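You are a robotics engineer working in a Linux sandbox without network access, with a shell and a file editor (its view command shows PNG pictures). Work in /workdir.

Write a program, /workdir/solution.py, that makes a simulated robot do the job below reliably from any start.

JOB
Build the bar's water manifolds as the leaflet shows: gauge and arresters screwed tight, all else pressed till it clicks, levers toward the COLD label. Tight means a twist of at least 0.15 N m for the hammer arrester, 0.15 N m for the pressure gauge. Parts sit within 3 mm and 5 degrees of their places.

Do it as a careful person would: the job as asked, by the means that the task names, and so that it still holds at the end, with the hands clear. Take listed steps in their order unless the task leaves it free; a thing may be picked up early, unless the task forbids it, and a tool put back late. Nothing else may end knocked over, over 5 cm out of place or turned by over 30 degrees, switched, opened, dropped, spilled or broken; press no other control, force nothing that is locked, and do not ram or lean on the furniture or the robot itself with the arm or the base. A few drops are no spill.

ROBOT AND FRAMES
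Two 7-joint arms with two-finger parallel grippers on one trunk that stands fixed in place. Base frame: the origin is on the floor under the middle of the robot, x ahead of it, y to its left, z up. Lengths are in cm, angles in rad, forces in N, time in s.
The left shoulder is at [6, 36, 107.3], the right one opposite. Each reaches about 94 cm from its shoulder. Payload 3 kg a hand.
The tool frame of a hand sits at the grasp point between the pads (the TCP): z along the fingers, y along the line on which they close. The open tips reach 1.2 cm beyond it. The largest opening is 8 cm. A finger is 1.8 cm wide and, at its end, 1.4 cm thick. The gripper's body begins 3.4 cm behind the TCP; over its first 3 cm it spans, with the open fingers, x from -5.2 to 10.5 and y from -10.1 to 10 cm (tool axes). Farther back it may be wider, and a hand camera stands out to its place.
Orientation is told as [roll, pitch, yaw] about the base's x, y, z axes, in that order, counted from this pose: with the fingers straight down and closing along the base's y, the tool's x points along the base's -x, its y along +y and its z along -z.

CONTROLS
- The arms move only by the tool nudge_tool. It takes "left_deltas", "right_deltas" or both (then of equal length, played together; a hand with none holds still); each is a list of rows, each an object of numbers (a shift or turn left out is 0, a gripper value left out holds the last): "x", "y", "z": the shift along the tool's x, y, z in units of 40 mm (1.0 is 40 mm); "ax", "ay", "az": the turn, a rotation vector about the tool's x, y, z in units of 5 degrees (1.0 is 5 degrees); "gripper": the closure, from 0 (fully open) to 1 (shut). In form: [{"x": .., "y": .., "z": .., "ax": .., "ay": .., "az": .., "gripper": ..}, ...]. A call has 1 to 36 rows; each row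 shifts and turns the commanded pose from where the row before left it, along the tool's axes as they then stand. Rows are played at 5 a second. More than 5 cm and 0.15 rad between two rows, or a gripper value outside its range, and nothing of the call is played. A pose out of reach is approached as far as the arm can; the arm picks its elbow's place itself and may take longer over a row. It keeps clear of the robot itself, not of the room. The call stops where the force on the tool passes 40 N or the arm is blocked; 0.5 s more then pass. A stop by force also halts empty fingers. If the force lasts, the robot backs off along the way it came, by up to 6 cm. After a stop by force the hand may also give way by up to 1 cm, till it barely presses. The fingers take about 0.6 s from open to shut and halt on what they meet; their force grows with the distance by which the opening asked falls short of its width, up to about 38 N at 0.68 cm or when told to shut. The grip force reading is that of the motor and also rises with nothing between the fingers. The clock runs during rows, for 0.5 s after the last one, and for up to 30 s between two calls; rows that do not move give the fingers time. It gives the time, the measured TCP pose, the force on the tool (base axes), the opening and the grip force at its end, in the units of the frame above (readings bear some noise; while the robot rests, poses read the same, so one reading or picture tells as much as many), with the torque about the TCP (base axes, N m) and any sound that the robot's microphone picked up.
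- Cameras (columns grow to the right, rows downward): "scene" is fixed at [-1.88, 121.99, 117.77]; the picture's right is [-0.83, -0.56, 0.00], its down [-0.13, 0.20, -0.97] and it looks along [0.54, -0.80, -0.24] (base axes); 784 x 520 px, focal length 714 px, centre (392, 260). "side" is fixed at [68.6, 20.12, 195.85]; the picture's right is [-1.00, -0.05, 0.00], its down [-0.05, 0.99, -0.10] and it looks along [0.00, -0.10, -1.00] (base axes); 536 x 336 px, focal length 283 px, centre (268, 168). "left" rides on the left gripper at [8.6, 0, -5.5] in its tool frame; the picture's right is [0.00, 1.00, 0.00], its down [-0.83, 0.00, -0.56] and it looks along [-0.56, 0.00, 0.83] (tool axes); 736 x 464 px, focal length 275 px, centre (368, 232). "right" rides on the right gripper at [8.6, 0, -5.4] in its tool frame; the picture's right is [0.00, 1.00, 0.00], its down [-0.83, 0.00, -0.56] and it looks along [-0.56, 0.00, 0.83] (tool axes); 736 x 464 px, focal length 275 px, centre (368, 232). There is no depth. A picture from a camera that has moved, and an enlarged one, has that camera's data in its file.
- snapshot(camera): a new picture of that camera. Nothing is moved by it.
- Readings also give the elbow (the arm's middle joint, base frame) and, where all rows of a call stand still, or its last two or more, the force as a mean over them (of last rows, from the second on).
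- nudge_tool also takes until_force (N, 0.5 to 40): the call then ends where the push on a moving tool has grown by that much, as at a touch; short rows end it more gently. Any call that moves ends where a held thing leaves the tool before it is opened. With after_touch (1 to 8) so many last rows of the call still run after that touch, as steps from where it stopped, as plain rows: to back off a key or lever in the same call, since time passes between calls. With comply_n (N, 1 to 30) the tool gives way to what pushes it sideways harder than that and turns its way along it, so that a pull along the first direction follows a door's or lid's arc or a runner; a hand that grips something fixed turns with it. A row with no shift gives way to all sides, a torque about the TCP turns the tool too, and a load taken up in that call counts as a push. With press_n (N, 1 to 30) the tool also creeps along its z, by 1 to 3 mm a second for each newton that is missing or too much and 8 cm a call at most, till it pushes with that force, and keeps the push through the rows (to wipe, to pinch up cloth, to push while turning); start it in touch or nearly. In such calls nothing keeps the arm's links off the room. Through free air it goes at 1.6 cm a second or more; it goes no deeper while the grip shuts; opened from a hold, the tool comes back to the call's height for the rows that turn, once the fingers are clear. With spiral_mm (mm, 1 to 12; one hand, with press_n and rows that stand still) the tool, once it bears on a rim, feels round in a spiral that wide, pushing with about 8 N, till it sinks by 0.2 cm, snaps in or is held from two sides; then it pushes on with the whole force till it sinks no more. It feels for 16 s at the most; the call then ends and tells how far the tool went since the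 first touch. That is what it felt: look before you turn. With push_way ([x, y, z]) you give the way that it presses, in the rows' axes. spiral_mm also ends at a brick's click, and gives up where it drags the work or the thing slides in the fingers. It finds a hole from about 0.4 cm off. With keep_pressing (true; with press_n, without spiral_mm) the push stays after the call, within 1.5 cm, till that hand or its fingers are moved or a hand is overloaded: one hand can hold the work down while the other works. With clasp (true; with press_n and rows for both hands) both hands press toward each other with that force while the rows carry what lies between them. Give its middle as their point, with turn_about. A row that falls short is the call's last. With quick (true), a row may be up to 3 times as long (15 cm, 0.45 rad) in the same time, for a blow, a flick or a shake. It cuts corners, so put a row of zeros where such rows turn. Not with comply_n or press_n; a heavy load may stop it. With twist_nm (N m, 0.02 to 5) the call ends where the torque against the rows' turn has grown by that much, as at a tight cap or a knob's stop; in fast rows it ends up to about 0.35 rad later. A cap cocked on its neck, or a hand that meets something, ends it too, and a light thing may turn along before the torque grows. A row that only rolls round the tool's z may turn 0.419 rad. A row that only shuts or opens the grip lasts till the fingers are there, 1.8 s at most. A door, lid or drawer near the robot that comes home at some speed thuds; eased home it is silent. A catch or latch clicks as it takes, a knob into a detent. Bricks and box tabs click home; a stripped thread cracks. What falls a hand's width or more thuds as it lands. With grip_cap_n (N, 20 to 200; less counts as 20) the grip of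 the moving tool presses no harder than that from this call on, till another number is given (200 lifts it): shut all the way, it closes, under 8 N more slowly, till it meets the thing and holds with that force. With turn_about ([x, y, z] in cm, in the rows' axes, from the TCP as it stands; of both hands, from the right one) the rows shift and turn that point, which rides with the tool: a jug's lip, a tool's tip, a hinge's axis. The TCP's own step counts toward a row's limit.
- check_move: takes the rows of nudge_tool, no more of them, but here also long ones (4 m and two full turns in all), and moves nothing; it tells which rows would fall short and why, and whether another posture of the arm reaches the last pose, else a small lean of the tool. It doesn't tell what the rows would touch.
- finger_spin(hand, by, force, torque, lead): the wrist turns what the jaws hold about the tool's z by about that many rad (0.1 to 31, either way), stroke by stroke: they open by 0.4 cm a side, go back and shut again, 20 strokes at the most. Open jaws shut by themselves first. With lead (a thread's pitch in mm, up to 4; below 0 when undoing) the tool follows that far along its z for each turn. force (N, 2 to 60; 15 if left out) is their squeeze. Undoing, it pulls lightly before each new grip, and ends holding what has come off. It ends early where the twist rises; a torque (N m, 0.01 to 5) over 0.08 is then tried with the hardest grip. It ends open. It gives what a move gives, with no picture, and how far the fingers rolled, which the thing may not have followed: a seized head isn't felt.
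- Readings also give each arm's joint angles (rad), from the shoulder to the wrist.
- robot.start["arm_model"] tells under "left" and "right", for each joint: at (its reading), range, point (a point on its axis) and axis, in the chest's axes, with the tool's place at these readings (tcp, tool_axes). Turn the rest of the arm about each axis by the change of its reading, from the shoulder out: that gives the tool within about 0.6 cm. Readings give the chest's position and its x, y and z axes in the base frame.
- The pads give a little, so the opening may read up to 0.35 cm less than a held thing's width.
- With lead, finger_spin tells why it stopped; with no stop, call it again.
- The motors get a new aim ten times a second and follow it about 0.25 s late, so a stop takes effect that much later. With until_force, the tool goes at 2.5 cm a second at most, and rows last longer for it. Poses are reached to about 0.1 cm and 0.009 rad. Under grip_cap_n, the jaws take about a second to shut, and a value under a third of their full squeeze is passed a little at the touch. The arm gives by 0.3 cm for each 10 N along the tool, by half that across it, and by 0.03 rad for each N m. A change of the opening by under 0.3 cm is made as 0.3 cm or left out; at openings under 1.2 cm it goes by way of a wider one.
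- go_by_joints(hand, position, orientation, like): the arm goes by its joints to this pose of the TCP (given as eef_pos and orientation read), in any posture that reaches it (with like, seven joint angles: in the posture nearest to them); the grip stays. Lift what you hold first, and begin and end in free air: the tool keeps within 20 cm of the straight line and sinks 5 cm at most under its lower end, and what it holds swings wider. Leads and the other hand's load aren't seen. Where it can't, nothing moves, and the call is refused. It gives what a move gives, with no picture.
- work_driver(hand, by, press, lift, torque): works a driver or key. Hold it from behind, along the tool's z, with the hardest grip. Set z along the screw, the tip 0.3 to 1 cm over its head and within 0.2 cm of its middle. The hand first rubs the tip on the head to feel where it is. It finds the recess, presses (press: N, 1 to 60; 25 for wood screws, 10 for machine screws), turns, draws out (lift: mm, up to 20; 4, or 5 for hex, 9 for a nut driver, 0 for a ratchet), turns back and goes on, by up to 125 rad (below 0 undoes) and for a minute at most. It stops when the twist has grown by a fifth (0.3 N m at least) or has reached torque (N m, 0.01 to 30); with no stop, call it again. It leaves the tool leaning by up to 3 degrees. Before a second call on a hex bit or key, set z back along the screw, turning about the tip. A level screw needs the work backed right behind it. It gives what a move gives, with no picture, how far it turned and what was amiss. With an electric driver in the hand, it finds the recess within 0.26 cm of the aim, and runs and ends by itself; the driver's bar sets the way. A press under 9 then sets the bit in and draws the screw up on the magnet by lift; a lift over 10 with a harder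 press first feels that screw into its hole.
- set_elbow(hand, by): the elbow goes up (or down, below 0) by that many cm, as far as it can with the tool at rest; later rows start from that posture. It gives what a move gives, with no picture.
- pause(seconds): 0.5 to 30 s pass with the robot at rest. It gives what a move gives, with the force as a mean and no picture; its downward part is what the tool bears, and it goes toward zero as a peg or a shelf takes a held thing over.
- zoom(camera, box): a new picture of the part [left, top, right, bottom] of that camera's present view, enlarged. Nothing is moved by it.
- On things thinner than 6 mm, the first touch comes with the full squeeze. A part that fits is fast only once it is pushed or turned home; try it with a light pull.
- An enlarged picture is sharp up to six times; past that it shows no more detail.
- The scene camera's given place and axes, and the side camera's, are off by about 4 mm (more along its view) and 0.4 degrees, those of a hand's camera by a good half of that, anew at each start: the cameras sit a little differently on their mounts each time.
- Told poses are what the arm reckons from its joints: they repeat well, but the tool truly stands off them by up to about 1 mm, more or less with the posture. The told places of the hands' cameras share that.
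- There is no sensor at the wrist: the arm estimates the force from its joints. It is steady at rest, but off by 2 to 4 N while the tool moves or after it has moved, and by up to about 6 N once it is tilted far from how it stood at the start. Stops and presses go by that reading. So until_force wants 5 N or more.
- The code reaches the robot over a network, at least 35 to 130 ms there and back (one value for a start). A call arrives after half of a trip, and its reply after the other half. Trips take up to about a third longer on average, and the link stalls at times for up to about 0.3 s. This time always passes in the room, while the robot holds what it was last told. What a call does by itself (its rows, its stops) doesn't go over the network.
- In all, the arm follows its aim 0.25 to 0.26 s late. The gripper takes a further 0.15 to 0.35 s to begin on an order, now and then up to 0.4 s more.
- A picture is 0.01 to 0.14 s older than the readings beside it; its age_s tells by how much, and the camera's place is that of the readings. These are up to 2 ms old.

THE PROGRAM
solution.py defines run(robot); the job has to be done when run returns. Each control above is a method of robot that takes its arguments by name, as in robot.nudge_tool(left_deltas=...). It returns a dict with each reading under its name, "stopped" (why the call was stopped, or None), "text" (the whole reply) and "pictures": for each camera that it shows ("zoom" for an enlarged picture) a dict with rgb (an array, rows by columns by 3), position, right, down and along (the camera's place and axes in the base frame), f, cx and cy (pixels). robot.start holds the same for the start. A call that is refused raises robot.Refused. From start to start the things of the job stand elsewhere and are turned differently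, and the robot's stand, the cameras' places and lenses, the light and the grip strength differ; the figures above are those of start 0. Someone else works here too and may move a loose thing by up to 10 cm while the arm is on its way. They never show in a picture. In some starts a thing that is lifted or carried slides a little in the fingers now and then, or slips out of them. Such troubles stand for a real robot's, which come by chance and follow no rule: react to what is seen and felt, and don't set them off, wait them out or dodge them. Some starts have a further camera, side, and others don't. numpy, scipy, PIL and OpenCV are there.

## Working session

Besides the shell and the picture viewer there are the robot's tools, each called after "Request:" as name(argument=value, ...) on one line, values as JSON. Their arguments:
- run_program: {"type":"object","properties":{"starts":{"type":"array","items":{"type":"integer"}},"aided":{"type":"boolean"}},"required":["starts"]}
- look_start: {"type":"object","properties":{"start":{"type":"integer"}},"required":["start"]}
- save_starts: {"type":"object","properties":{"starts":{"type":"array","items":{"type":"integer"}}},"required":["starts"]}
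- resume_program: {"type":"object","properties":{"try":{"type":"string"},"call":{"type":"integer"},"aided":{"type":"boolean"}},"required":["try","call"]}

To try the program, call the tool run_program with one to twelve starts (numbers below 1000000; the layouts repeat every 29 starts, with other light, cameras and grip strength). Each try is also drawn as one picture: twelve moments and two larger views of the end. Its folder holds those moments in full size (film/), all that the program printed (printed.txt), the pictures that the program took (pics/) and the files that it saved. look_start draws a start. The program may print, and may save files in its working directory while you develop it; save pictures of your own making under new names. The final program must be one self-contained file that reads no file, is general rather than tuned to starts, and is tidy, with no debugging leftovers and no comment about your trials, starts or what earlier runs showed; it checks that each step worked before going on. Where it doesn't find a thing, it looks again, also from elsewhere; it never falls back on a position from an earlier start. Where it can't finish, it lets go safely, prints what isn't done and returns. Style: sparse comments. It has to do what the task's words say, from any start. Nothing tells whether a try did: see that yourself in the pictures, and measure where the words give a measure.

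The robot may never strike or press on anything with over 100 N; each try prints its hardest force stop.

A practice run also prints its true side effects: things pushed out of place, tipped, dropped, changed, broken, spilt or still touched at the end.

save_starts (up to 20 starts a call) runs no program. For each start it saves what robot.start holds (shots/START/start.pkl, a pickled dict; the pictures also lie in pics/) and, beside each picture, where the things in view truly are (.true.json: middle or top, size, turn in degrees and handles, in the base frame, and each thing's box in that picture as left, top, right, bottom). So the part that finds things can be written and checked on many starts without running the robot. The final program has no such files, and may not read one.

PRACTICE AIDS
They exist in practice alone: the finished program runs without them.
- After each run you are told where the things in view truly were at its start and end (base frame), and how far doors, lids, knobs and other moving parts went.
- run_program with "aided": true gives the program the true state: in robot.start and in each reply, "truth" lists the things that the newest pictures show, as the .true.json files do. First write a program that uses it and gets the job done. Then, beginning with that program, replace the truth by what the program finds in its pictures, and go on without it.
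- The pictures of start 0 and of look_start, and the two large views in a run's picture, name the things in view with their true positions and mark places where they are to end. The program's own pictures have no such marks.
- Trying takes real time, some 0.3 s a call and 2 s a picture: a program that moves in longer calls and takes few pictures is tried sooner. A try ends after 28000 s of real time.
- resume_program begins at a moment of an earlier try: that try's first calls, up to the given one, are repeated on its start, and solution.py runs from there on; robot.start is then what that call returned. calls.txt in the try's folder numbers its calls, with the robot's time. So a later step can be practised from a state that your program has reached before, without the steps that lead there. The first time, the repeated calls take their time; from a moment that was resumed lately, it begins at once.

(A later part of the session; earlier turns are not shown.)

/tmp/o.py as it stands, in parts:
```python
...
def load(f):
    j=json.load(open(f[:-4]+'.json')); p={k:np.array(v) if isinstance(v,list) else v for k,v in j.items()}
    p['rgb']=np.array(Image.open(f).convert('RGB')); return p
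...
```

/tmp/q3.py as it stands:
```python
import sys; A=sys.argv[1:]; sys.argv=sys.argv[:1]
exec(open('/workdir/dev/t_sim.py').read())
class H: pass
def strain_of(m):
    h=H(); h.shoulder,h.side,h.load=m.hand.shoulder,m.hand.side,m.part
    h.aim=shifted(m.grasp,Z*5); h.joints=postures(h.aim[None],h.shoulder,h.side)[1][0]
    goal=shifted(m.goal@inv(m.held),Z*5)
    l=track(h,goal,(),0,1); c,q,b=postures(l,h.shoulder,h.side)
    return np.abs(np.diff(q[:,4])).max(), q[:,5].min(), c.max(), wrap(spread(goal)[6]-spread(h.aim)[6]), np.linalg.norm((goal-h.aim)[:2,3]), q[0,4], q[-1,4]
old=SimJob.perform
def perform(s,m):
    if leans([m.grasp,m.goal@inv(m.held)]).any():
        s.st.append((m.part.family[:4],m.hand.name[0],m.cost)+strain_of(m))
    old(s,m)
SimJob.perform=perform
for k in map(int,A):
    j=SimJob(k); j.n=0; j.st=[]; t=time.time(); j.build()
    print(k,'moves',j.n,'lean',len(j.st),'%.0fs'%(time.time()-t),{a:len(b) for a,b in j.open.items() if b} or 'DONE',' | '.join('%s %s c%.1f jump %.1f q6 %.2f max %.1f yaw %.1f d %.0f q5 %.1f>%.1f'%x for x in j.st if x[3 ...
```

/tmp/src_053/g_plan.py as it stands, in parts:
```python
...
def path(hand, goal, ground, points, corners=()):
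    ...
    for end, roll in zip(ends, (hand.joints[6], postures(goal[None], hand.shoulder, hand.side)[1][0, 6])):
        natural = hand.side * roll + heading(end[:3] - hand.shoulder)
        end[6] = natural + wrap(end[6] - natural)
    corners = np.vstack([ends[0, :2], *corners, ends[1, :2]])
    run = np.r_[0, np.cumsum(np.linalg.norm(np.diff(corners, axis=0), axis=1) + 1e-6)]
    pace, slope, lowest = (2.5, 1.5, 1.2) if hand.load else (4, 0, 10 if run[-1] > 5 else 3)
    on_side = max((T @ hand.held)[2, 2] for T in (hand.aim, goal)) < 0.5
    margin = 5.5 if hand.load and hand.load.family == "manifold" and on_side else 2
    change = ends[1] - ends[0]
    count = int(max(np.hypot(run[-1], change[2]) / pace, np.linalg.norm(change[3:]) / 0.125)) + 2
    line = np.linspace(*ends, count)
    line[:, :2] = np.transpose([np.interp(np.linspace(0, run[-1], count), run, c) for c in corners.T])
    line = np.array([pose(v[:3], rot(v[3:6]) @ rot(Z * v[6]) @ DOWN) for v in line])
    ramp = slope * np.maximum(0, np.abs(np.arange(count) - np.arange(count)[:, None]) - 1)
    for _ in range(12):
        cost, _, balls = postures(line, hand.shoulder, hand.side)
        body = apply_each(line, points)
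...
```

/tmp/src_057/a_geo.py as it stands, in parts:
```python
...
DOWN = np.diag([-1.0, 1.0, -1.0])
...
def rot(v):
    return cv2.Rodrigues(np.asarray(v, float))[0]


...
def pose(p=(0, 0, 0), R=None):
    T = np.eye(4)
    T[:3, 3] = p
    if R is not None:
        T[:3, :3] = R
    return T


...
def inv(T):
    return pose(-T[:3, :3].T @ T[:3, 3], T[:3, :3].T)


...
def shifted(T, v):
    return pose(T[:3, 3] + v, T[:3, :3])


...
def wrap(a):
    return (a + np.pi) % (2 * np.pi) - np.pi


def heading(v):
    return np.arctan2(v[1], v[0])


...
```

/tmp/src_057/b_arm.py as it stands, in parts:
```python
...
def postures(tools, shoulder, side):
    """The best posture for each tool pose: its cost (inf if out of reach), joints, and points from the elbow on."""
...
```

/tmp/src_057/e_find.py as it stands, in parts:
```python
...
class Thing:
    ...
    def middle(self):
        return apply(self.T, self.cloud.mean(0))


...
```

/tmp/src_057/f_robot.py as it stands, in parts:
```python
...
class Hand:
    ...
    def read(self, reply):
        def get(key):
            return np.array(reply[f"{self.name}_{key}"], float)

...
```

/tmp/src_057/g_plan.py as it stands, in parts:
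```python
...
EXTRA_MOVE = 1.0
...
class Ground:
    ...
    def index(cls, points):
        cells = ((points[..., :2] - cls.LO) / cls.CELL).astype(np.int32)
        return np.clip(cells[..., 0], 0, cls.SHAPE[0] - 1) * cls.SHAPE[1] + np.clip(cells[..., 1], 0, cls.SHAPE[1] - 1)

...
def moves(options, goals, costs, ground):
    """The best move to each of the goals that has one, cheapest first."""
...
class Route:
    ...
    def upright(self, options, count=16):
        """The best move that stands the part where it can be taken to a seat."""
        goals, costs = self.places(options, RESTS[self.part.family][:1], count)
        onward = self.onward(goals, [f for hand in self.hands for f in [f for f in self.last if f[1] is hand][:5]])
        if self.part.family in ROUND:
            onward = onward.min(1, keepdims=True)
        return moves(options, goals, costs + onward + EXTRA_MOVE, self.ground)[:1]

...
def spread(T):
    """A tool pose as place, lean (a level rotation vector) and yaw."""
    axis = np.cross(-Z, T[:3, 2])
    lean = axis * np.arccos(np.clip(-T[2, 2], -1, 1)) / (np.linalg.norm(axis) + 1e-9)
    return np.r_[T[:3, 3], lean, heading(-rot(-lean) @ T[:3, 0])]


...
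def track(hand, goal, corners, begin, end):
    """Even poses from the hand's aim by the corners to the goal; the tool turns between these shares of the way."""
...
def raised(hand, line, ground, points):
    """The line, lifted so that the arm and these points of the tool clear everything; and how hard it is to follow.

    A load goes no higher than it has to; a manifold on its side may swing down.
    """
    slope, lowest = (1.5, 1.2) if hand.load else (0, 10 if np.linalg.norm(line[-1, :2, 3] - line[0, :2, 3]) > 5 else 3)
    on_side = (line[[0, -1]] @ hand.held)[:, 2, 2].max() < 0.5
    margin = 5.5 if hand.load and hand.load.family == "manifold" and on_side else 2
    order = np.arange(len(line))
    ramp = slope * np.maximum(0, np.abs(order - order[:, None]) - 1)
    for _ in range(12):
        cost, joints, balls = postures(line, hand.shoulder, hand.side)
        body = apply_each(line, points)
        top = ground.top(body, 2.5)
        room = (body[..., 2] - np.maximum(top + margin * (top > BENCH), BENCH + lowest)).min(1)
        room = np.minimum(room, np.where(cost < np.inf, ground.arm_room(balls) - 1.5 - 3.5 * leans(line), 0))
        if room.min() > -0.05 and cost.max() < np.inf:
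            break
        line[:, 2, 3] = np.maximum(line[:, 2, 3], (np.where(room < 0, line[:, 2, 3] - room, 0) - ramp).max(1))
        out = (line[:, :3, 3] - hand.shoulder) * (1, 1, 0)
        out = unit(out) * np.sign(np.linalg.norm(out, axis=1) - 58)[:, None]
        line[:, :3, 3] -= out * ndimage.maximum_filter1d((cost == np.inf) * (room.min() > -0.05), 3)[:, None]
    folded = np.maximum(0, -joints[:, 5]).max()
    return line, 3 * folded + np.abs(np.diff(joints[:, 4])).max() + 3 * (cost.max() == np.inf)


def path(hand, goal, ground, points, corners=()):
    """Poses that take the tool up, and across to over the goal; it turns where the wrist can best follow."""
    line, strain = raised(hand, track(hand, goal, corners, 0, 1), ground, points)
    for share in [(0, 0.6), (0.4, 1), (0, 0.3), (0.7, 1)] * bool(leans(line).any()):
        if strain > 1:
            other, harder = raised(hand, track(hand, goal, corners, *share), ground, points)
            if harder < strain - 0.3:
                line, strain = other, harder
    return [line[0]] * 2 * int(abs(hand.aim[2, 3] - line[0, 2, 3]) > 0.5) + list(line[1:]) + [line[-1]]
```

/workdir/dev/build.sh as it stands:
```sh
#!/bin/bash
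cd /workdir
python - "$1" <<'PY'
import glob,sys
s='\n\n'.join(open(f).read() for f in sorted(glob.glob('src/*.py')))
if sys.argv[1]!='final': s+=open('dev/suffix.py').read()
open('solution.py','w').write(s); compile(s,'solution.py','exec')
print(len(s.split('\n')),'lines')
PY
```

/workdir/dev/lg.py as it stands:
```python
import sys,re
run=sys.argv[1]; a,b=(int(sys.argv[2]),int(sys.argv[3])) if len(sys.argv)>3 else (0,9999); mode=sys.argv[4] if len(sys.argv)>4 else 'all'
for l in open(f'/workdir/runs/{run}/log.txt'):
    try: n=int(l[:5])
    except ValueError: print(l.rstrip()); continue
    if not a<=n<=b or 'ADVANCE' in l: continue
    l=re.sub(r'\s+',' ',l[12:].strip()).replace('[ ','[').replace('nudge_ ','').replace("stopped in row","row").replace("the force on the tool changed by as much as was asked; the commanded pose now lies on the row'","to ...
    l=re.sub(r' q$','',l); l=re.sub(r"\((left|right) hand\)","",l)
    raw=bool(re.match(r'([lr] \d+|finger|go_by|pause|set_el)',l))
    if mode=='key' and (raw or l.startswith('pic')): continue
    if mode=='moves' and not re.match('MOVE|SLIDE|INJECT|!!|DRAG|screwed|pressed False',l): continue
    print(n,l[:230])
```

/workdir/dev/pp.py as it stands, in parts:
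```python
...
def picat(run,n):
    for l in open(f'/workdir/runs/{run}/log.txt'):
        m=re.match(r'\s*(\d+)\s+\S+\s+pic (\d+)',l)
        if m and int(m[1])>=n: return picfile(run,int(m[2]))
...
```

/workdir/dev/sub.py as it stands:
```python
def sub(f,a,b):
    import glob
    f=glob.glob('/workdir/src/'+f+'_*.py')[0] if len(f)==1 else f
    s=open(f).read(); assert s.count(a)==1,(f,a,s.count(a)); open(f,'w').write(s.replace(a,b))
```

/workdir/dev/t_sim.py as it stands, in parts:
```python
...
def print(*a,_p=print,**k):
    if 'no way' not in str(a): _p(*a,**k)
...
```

```bash
cd /workdir; cp /tmp/src_053/g_plan.py src/g_plan.py; sed -n '/^def path/,$p' src/g_plan.py; python - <<'E'
exec(open('/workdir/dev/sub.py').read())
s=open('/workdir/src/g_plan.py').read()
i=s.index('def path(')
new='''def track(hand, start, roll, goal, pace, corners=()):
    """Even poses from the start (the wrist's roll there is given) by the corners to the goal."""
    ends = np.array([spread(start), spread(goal)])
    for end, angle in zip(ends, (roll, postures(goal[None], hand.shoulder, hand.side)[1][0, 6])):
        natural = hand.side * angle + heading(end[:3] - hand.shoulder)
        end[6] = natural + wrap(end[6] - natural)
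    corners = np.vstack([ends[0, :2], *corners, ends[1, :2]])
    run = np.r_[0, np.cumsum(np.linalg.norm(np.diff(corners, axis=0), axis=1) + 1e-6)]
    change = ends[1] - ends[0]
    count = int(max(np.hypot(run[-1], change[2]) / pace, np.linalg.norm(change[3:]) / 0.125)) + 2
    line = np.linspace(*ends, count)
    line[:, :2] = np.transpose([np.interp(np.linspace(0, run[-1], count), run, c) for c in corners.T])
    return np.array([pose(v[:3], rot(v[3:6]) @ rot(Z * v[6]) @ DOWN) for v in line])


def smoothest(found):
    """The cheapest of the moves, counting the cost of a wrist that has to fold or flip over on the way."""
    best = []
    for move in found[:60]:
        if best and move.cost >= best[0].cost:
            break
        hand, start, end = move.hand, shifted(move.grasp, Z * 5), shifted(move.goal @ inv(move.held), Z * 5)
        roll = postures(start[None], hand.shoulder, hand.side)[1][0, 6]
        joints = postures(track(hand, start, roll, end, 2.5), hand.shoulder, hand.side)[1]
        strain = 3 * max(0, -joints[:, 5].min()) + np.abs(np.diff(joints[:, 4])).max()
        best = [min(best + [move._replace(cost=move.cost + 3 * np.clip(strain - 1.3, 0, 1.5))], key=lambda m: m.cost)]
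    return best


def path(hand, goal, ground, points, corners=()):
    """Poses that take the tool (and these points of it) up, and across above everything to over the goal.

    A load goes more slowly than an empty hand, and no higher than it has to; a manifold on its side may swing down.
    """
    far = np.linalg.norm((goal - hand.aim)[:2, 3]) > 5
    pace, slope, lowest = (2.5, 1.5, 1.2) if hand.load else (4, 0, 10 if far else 3)
    line = track(hand, hand.aim, hand.joints[6], goal, pace, corners)
    count = len(line)
'''
old=s[i:]
a=old.index('    on_side ='); b=old.index('    change = ends'); c=old.index('    ramp =')
open('/workdir/src/g_plan.py','w').write(s[:i]+new+old[a:b]+old[c:])
sub('g','return moves(options, goals, costs + onward + EXTRA_MOVE, self.ground)[:1]','return smoothest(moves(options, goals, costs + onward + EXTRA_MOVE, self.ground))')
E
echo ------; sed -n '/^def path/,$p' src/g_plan.py; dev/build.sh; awk 'length>120' src/*.py
sed -i 's/l=track(h,goal,(),0,1)/l=track(h,h.aim,h.joints[6],goal,2.5)/' /tmp/q3.py; cat /tmp/o1.txt /tmp/o2.txt > /tmp/o_old.txt; head -12 dev/t_plan.py | cut -c1-200
```

```text
def path(hand, goal, ground, points, corners=()):
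    """Poses that take the tool (and these points of it) up, and across above everything to over the goal.

    A load goes more slowly than an empty hand, and no higher than it has to; a manifold on its side may swing down.
    """
    ends = np.array([spread(hand.aim), spread(goal)])
    for end, roll in zip(ends, (hand.joints[6], postures(goal[None], hand.shoulder, hand.side)[1][0, 6])):
        natural = hand.side * roll + heading(end[:3] - hand.shoulder)
        end[6] = natural + wrap(end[6] - natural)
    corners = np.vstack([ends[0, :2], *corners, ends[1, :2]])
    run = np.r_[0, np.cumsum(np.linalg.norm(np.diff(corners, axis=0), axis=1) + 1e-6)]
    pace, slope, lowest = (2.5, 1.5, 1.2) if hand.load else (4, 0, 10 if run[-1] > 5 else 3)
    on_side = max((T @ hand.held)[2, 2] for T in (hand.aim, goal)) < 0.5
    margin = 5.5 if hand.load and hand.load.family == "manifold" and on_side else 2
    change = ends[1] - ends[0]
    count = int(max(np.hypot(run[-1], change[2]) / pace, np.linalg.norm(change[3:]) / 0.125)) + 2
    line = np.linspace(*ends, count)
    line[:, :2] = np.transpose([np.interp(np.linspace(0, run[-1], count), run, c) for c in corners.T])
    line = np.array([pose(v[:3], rot(v[3:6]) @ rot(Z * v[6]) @ DOWN) for v in line])
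    ramp = slope * np.maximum(0, np.abs(np.arange(count) - np.arange(count)[:, None]) - 1)
    for _ in range(12):
        cost, _, balls = postures(line, hand.shoulder, hand.side)
        body = apply_each(line, points)
        top = ground.top(body, 2.5)
        room = (body[..., 2] - np.maximum(top + margin * (top > BENCH), BENCH + lowest)).min(1)
        room = np.minimum(room, np.where(cost < np.inf, ground.arm_room(balls) - 1.5 - 3.5 * leans(line), 0))
        if room.min() > -0.05 and cost.max() < np.inf:
            break
        line[:, 2, 3] = np.maximum(line[:, 2, 3], (np.where(room < 0, line[:, 2, 3] - room, 0) - ramp).max(1))
        out = (line[:, :3, 3] - hand.shoulder) * (1, 1, 0)
        out = unit(out) * np.sign(np.linalg.norm(out, axis=1) - 58)[:, None]
        line[:, :3, 3] -= out * ndimage.maximum_filter1d((cost == np.inf) * (room.min() > -0.05), 3)[:, None]
    return [line[0]] * 2 * int(abs(hand.aim[2, 3] - line[0, 2, 3]) > 0.5) + list(line[1:]) + [line[-1]]
------
def path(hand, goal, ground, points, corners=()):
    """Poses that take the tool (and these points of it) up, and across above everything to over the goal.

    A load goes more slowly than an empty hand, and no higher than it has to; a manifold on its side may swing down.
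    """
    far = np.linalg.norm((goal - hand.aim)[:2, 3]) > 5
    pace, slope, lowest = (2.5, 1.5, 1.2) if hand.load else (4, 0, 10 if far else 3)
    line = track(hand, hand.aim, hand.joints[6], goal, pace, corners)
    count = len(line)
    on_side = max((T @ hand.held)[2, 2] for T in (hand.aim, goal)) < 0.5
    margin = 5.5 if hand.load and hand.load.family == "manifold" and on_side else 2
    ramp = slope * np.maximum(0, np.abs(np.arange(count) - np.arange(count)[:, None]) - 1)
    for _ in range(12):
        cost, _, balls = postures(line, hand.shoulder, hand.side)
        body = apply_each(line, points)
        top = ground.top(body, 2.5)
        room = (body[..., 2] - np.maximum(top + margin * (top > BENCH), BENCH + lowest)).min(1)
        room = np.minimum(room, np.where(cost < np.inf, ground.arm_room(balls) - 1.5 - 3.5 * leans(line), 0))
        if room.min() > -0.05 and cost.max() < np.inf:
            break
        line[:, 2, 3] = np.maximum(line[:, 2, 3], (np.where(room < 0, line[:, 2, 3] - room, 0) - ramp).max(1))
        out = (line[:, :3, 3] - hand.shoulder) * (1, 1, 0)
        out = unit(out) * np.sign(np.linalg.norm(out, axis=1) - 58)[:, None]
        line[:, :3, 3] -= out * ndimage.maximum_filter1d((cost == np.inf) * (room.min() > -0.05), 3)[:, None]
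    return [line[0]] * 2 * int(abs(hand.aim[2, 3] - line[0, 2, 3]) > 0.5) + list(line[1:]) + [line[-1]]
2228 lines
exec(open('/workdir/dev/data.py').read())
class FH:
    def __init__(s,name): s.name=name; s.side=1 if name=='left' else -1; s.shoulder=np.add(_AM[name]['point'][0],[0,0,107.3])
hands=[FH('left'),FH('right')]
def world(s):
    f,m=pickle.load(open(f'/workdir/dev/found{s}.pkl','rb')); th=[]
    for k,T in f:
        if k=='full rack':
            th.append(Thing('rack',T)); th+=[Thing(('cold' if p==BLUE else 'hot')+' stub',T@at) for p,at in HOLES]
        else: th.append(Thing(k,T))
    return th
def area_of(th):
```

```bash
cd /workdir; (python /tmp/q3.py $(seq 0 14) > /tmp/o1.txt 2>&1 &) ; timeout 560 python /tmp/q3.py $(seq 15 28) > /tmp/o2.txt 2>&1; sleep 25; cat /tmp/o1.txt /tmp/o2.txt > /tmp/o_new.txt; paste -d'\n' <(sed 's/ [0-9]*s / /' /tmp/o_old.txt) <(sed 's/ [0-9]*s / /' /tmp/o_new.txt) | uniq -u | cut -c1-250; wc -l /tmp/o_new.txt; grep -c DONE /tmp/o_new.txt; awk '{printf "%s ", $6}' /tmp/o_new.txt
```

```text
2 moves 28 lean 9 DONE mani l c6.7 jump 1.8 q6 -0.36 max 1.3 yaw -2.2 d 49 q5 0.7>-1.3
2 moves 28 lean 10 DONE 
6 moves 28 lean 10 DONE mani l c6.6 jump 1.8 q6 -0.25 max 1.3 yaw -2.9 d 43 q5 -0.0>-1.2
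6 moves 29 lean 10 DONE 
7 moves 27 lean 9 DONE valv l c5.6 jump 1.4 q6 -0.21 max 0.5 yaw -0.0 d 9 q5 0.8>0.3
7 moves 27 lean 9 DONE 
10 moves 28 lean 9 DONE valv l c5.6 jump 1.7 q6 -0.36 max 1.2 yaw 0.8 d 4 q5 -1.0>0.1
10 moves 28 lean 9 DONE 
17 moves 28 lean 12 DONE mani l c7.5 jump 1.2 q6 -0.14 max 1.4 yaw 1.5 d 35 q5 -0.5>0.3
17 moves 28 lean 12 DONE 
20 moves 31 lean 12 DONE mani l c7.9 jump 1.2 q6 -0.29 max 0.9 yaw -2.1 d 43 q5 0.8>0.2
20 moves 31 lean 12 DONE 
22 moves 29 lean 10 DONE valv r c4.5 jump 1.4 q6 -0.15 max 0.7 yaw 2.8 d 12 q5 0.3>-1.0
22 moves 29 lean 10 DONE 
24 moves 27 lean 9 DONE mani l c5.9 jump 0.9 q6 -0.43 max 1.2 yaw -3.0 d 59 q5 -0.3>-0.5
24 moves 27 lean 9 DONE 
29 /tmp/o_new.txt
29
17s 13s 16s 16s 20s 15s 19s 16s 18s 23s 19s 14s 25s 15s 33s 19s 24s 19s 21s 17s 31s 20s 22s 19s 16s 16s 19s 20s 20s 
```

```bash
cd /workdir; grep -n "does not sit" runs/053_start195/log.txt | head -2; n=$(grep -m1 "does not sit" runs/053_start195/log.txt | awk '{print $1}'); python dev/lg.py 053_start195 $((n-14)) $((n+14)) all | cut -c1-190; python - <<E
import pickle, numpy as np
np.set_printoptions(precision=2,suppress=True)
M=pickle.load(open('/workdir/runs/053_start195/meas.pkl','rb'))
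for m in M:
    if abs(m['n']-$n)<6:
        T=m['truth']; T=T['things'] if isinstance(T,dict) else T
        print(m['n'],m['pic'],m['kind'],m['width'],m['pose'][:3,3],(m['pose']@m['held'])[:3,2],[(x['name'],x['centre'],x.get('tilt')) for x in T if x['name']==m['kind']])
E
cat dev/pp.py | head -20
```

```text
74:  60  117.9 !! the hot manifold does not sit in the left hand as it should
77:  62  120.1 !! the hot manifold does not sit in the left hand as it should
46 l 8 [82.31, 13.11, 87.17] F [-1.0, -0.7, 3.3] w 8.0
47 l 8 [85.84, 14.58, 87.18] F [2.2, 1.1, 3.1] w 8.0
48 l 7 [88.51, 15.67, 87.11] F [0.9, 0.2, 0.3] w 8.0
49 l 6 [88.54, 15.61, 81.29] F [0.3, 1.0, 2.8] w 8.0
50 pic 15 left
50 locate hot manifold [1.17] [85.1 13.43 75.8 ] moved [0.03 0.12 0. ] 0.0 TRUE [-0.12 -0.11 0. ] tilt 90/90
51 l 4 [88.44, 15.78, 80.23] F [0.5, -0.1, 3.9] w 3.06
52 l 9 {uf: 9} [88.5, 15.79, 76.26] F [-1.0, 0.0, 3.4] w 3.06 q [0.05 1.32 0.33 0.94 -0.83 0.48 -2.41]
53 l 1 [88.52, 15.78, 76.28] F [-1.0, 0.3, 3.5] w 1.52
54 l 1 [88.47, 15.79, 76.97] F [-0.6, -0.4, 0.7] w 1.52
55 l 1 [88.52, 15.79, 77.92] F [1.8, 0.3, 0.6] w 1.52
56 l 8 [83.45, 26.4, 83.57] F [-0.6, 0.7, -0.4] w 1.52
57 l 7 [79.33, 42.78, 83.47] F [-0.1, 1.8, 0.0] w 1.52
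58 l 7 [75.26, 59.07, 84.0] F [2.8, 1.3, -0.2] w 1.52
59 l 7 [63.74, 67.5, 81.76] F [0.0, 0.8, -3.0] w 1.52
60 pic 16 left
60 !! the hot manifold does not sit in the left hand as it should
61 l 2 [63.68, 67.47, 81.81] F [1.5, 1.5, -1.5] w 1.52
62 pic 17 left
62 !! the hot manifold does not sit in the left hand as it should
63 l 2 [63.68, 67.4, 81.71] F [-0.3, 0.4, -1.2] w 1.52
64 pic 18 left
64 !! the hot manifold does not sit in the left hand as it should
65 l 2 [63.69, 67.43, 81.82] F [-0.1, -1.0, -2.4] w 1.52
66 pic 19 left
66 !! the hot manifold does not sit in the left hand as it should
67 l 3 [61.65, 67.42, 77.91] F [1.9, 2.1, 2.7] w 1.54
68 l 10 {uf: 6} [61.56, 67.53, 76.14] F [1.8, 1.3, 0.8] w 1.54 q [-0.27 0.75 -0.22 1.9 -0.88 0.42 -1.19] STOP row 6 : touchs line, as far along as th
69 l 1 [61.61, 67.49, 76.16] F [1.4, 0.2, 3.3] w 3.04
70 l 3 [61.59, 67.47, 80.63] F [-0.8, -0.3, -0.6] w 3.04
71 l 6 [64.28, 68.36, 85.95] F [0.1, -0.4, -0.1] w 8.0
72 l 4 [66.97, 69.37, 91.07] F [0.4, 0.9, 0.2] w 8.0
73 pic 20 left
74 l 18 [57.76, 63.91, 91.07] F [1.7, 0.0, 0.0] w 8.0 q [-0.45 0.33 -0.04 2.08 0.01 0.73 -0.5 ]
60 16 hot manifold 1.52 [63.79 67.53 81.8 ] [ 0.  1. -0.] [('hot manifold', [65.9, 65.2, 80.0], 67)]
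62 17 hot manifold 1.52 [63.72 67.5  81.84] [ 0.  1. -0.] [('hot manifold', [65.8, 65.1, 80.1], 67)]
64 18 hot manifold 1.52 [63.72 67.41 81.74] [ 0.  1. -0.] [('hot manifold', [65.8, 65.0, 80.0], 67)]
exec(open('/workdir/dev/data.py').read())
import re
def picat(run,n):
    for l in open(f'/workdir/runs/{run}/log.txt'):
        m=re.match(r'\s*(\d+)\s+\S+\s+pic (\d+)',l)
        if m and int(m[1])>=n: return picfile(run,int(m[2]))
if __name__=='__main__':
    cols,crop=int(sys.argv[1]),sys.argv[2]; ims=[]
    for a in sys.argv[3:]:
        if ':' in a: run,a=a.split(':')
        im=np.array(Image.open(picat(run,int(a))).convert('RGB'))
        if crop=='c': im=cv2.resize(im[90:420,218:518],None,fx=1.3,fy=1.3,interpolation=cv2.INTER_CUBIC)
        elif crop!='f': im=cv2.resize(im,None,fx=float(crop),fy=float(crop),interpolation=cv2.INTER_AREA)
        cv2.putText(im,a,(4,16),0,.55,(255,255,0),1); ims.append(im)
    while len(ims)%cols: ims.append(ims[0]*0)
    Image.fromarray(np.vstack([np.hstack(ims[i:i+cols]) for i in range(0,len(ims),cols)])).save('/tmp/a.png')
```

```bash
cd /workdir; python dev/pp.py 053_start195 2>/dev/null; python - <<'E'
import sys; sys.argv=sys.argv[:1]
exec(open('/workdir/dev/pp.py').read().split("if __name__")[0])
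ims=[np.array(Image.open(picat('053_start195',n)).convert('RGB')) for n in (50,60)]
Image.fromarray(np.hstack(ims)).save('/tmp/a.png')
M=pickle.load(open('/workdir/runs/053_start195/meas.pkl','rb'))
m=[m for m in M if m['n']==60][0]
np.set_printoptions(precision=2,suppress=True)
print(inv(m['held'])); print(m['pose'])
T=m['truth']; T=T['things'] if isinstance(T,dict) else T
print([x for x in T if x['name']=='hot manifold'])
t=Thing('hot manifold',m['pose']@m['held']); print(t.middle())
E
sed -n '/^def manifold_grips/,/^def round_grips/p' src/g_plan.py
```

```text
[[ 0.   -1.   -0.    5.5 ]
 [ 0.5   0.   -0.87  0.5 ]
 [ 0.87  0.    0.5   5.95]
 [ 0.    0.    0.    1.  ]]
[[ 0.01  1.   -0.01 63.79]
 [ 0.87 -0.    0.5  67.53]
 [ 0.5  -0.01 -0.87 81.8 ]
 [ 0.    0.    0.    1.  ]]
[{'name': 'hot manifold', 'centre': [65.9, 65.2, 80.0], 'size': [23.5, 3.6, 6.6], 'yaw': -175.0, 'tilt': 67, 'foot_top_z': [74.7, 85.2]}]
[66.08 64.06 81.28]
def manifold_grips(kind, middle, clamps):
    for x in OUTLETS:
        cost, close = ((x - middle) / 4) ** 2, abs(x - middle) < 3.5
        for G, lean in grasps(pose(X * x), (np.pi / 2, -np.pi / 2), LEANS, lambda ahead: 4.15 + ahead, 1.8):
            for out, back in (0, 0), (0.4, 0), (0.8, 0), (0.4, 0.5), (0.8, 0.5):
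                moved = shifted(G, (0, -back * np.sign(G[1, 2]), out))
                if clear_of(kind, moved, 1.57):
                    yield Grip(moved, 1.57, cost + out + 2 * back, close and lean < 0.5)
                    break
        spins = [s for s in SPINS[::2] if abs(np.cos(s)) > 0.1]
        for G, lean in grasps(pose(X * x), spins, LEANS[:3], lambda _: 5.4, 9):
            yield Grip(G, 1.57, cost + 0.4, close and lean < 0.5)
    for x, width in [(x, 3.85) for x in clamps] + [(x, 2.84) for x in (-2.75, 2.75) if x not in clamps]:
        at = pose((x, 0, 2.15 if width < 3 else 1.92)) @ ALONG_X @ turn(Z * np.pi / 2)
        for G, _ in grasps(at, (0, np.pi), range(54, 127, 12), lambda _: 0, 1.8):
            yield Grip(G, width, ((x - middle) / 5) ** 2 + 0.3)


def round_grips(kind, width, lying, top, lower, most):
```

View /tmp/a.png

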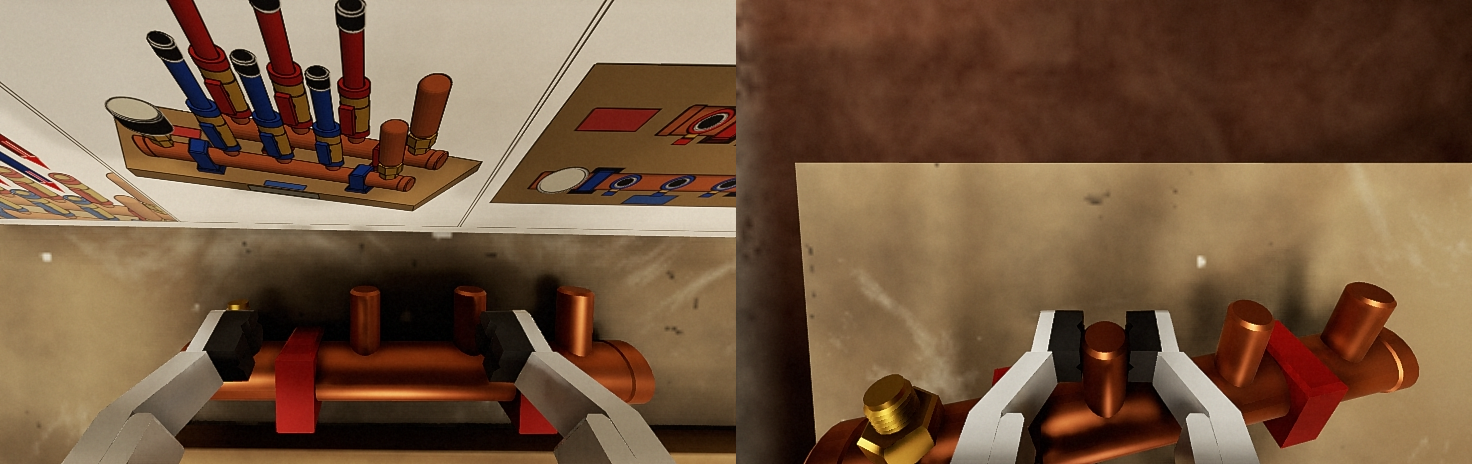

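```bash
cd /workdir; dev/build.sh; ls dev/inject.txt dev/survey_only 2>&1; rm -rf /tmp/src_060; cp -r src /tmp/src_060
```

```text
2228 lines
ls: cannot access 'dev/inject.txt': No such file or directory
ls: cannot access 'dev/survey_only': No such file or directory
```

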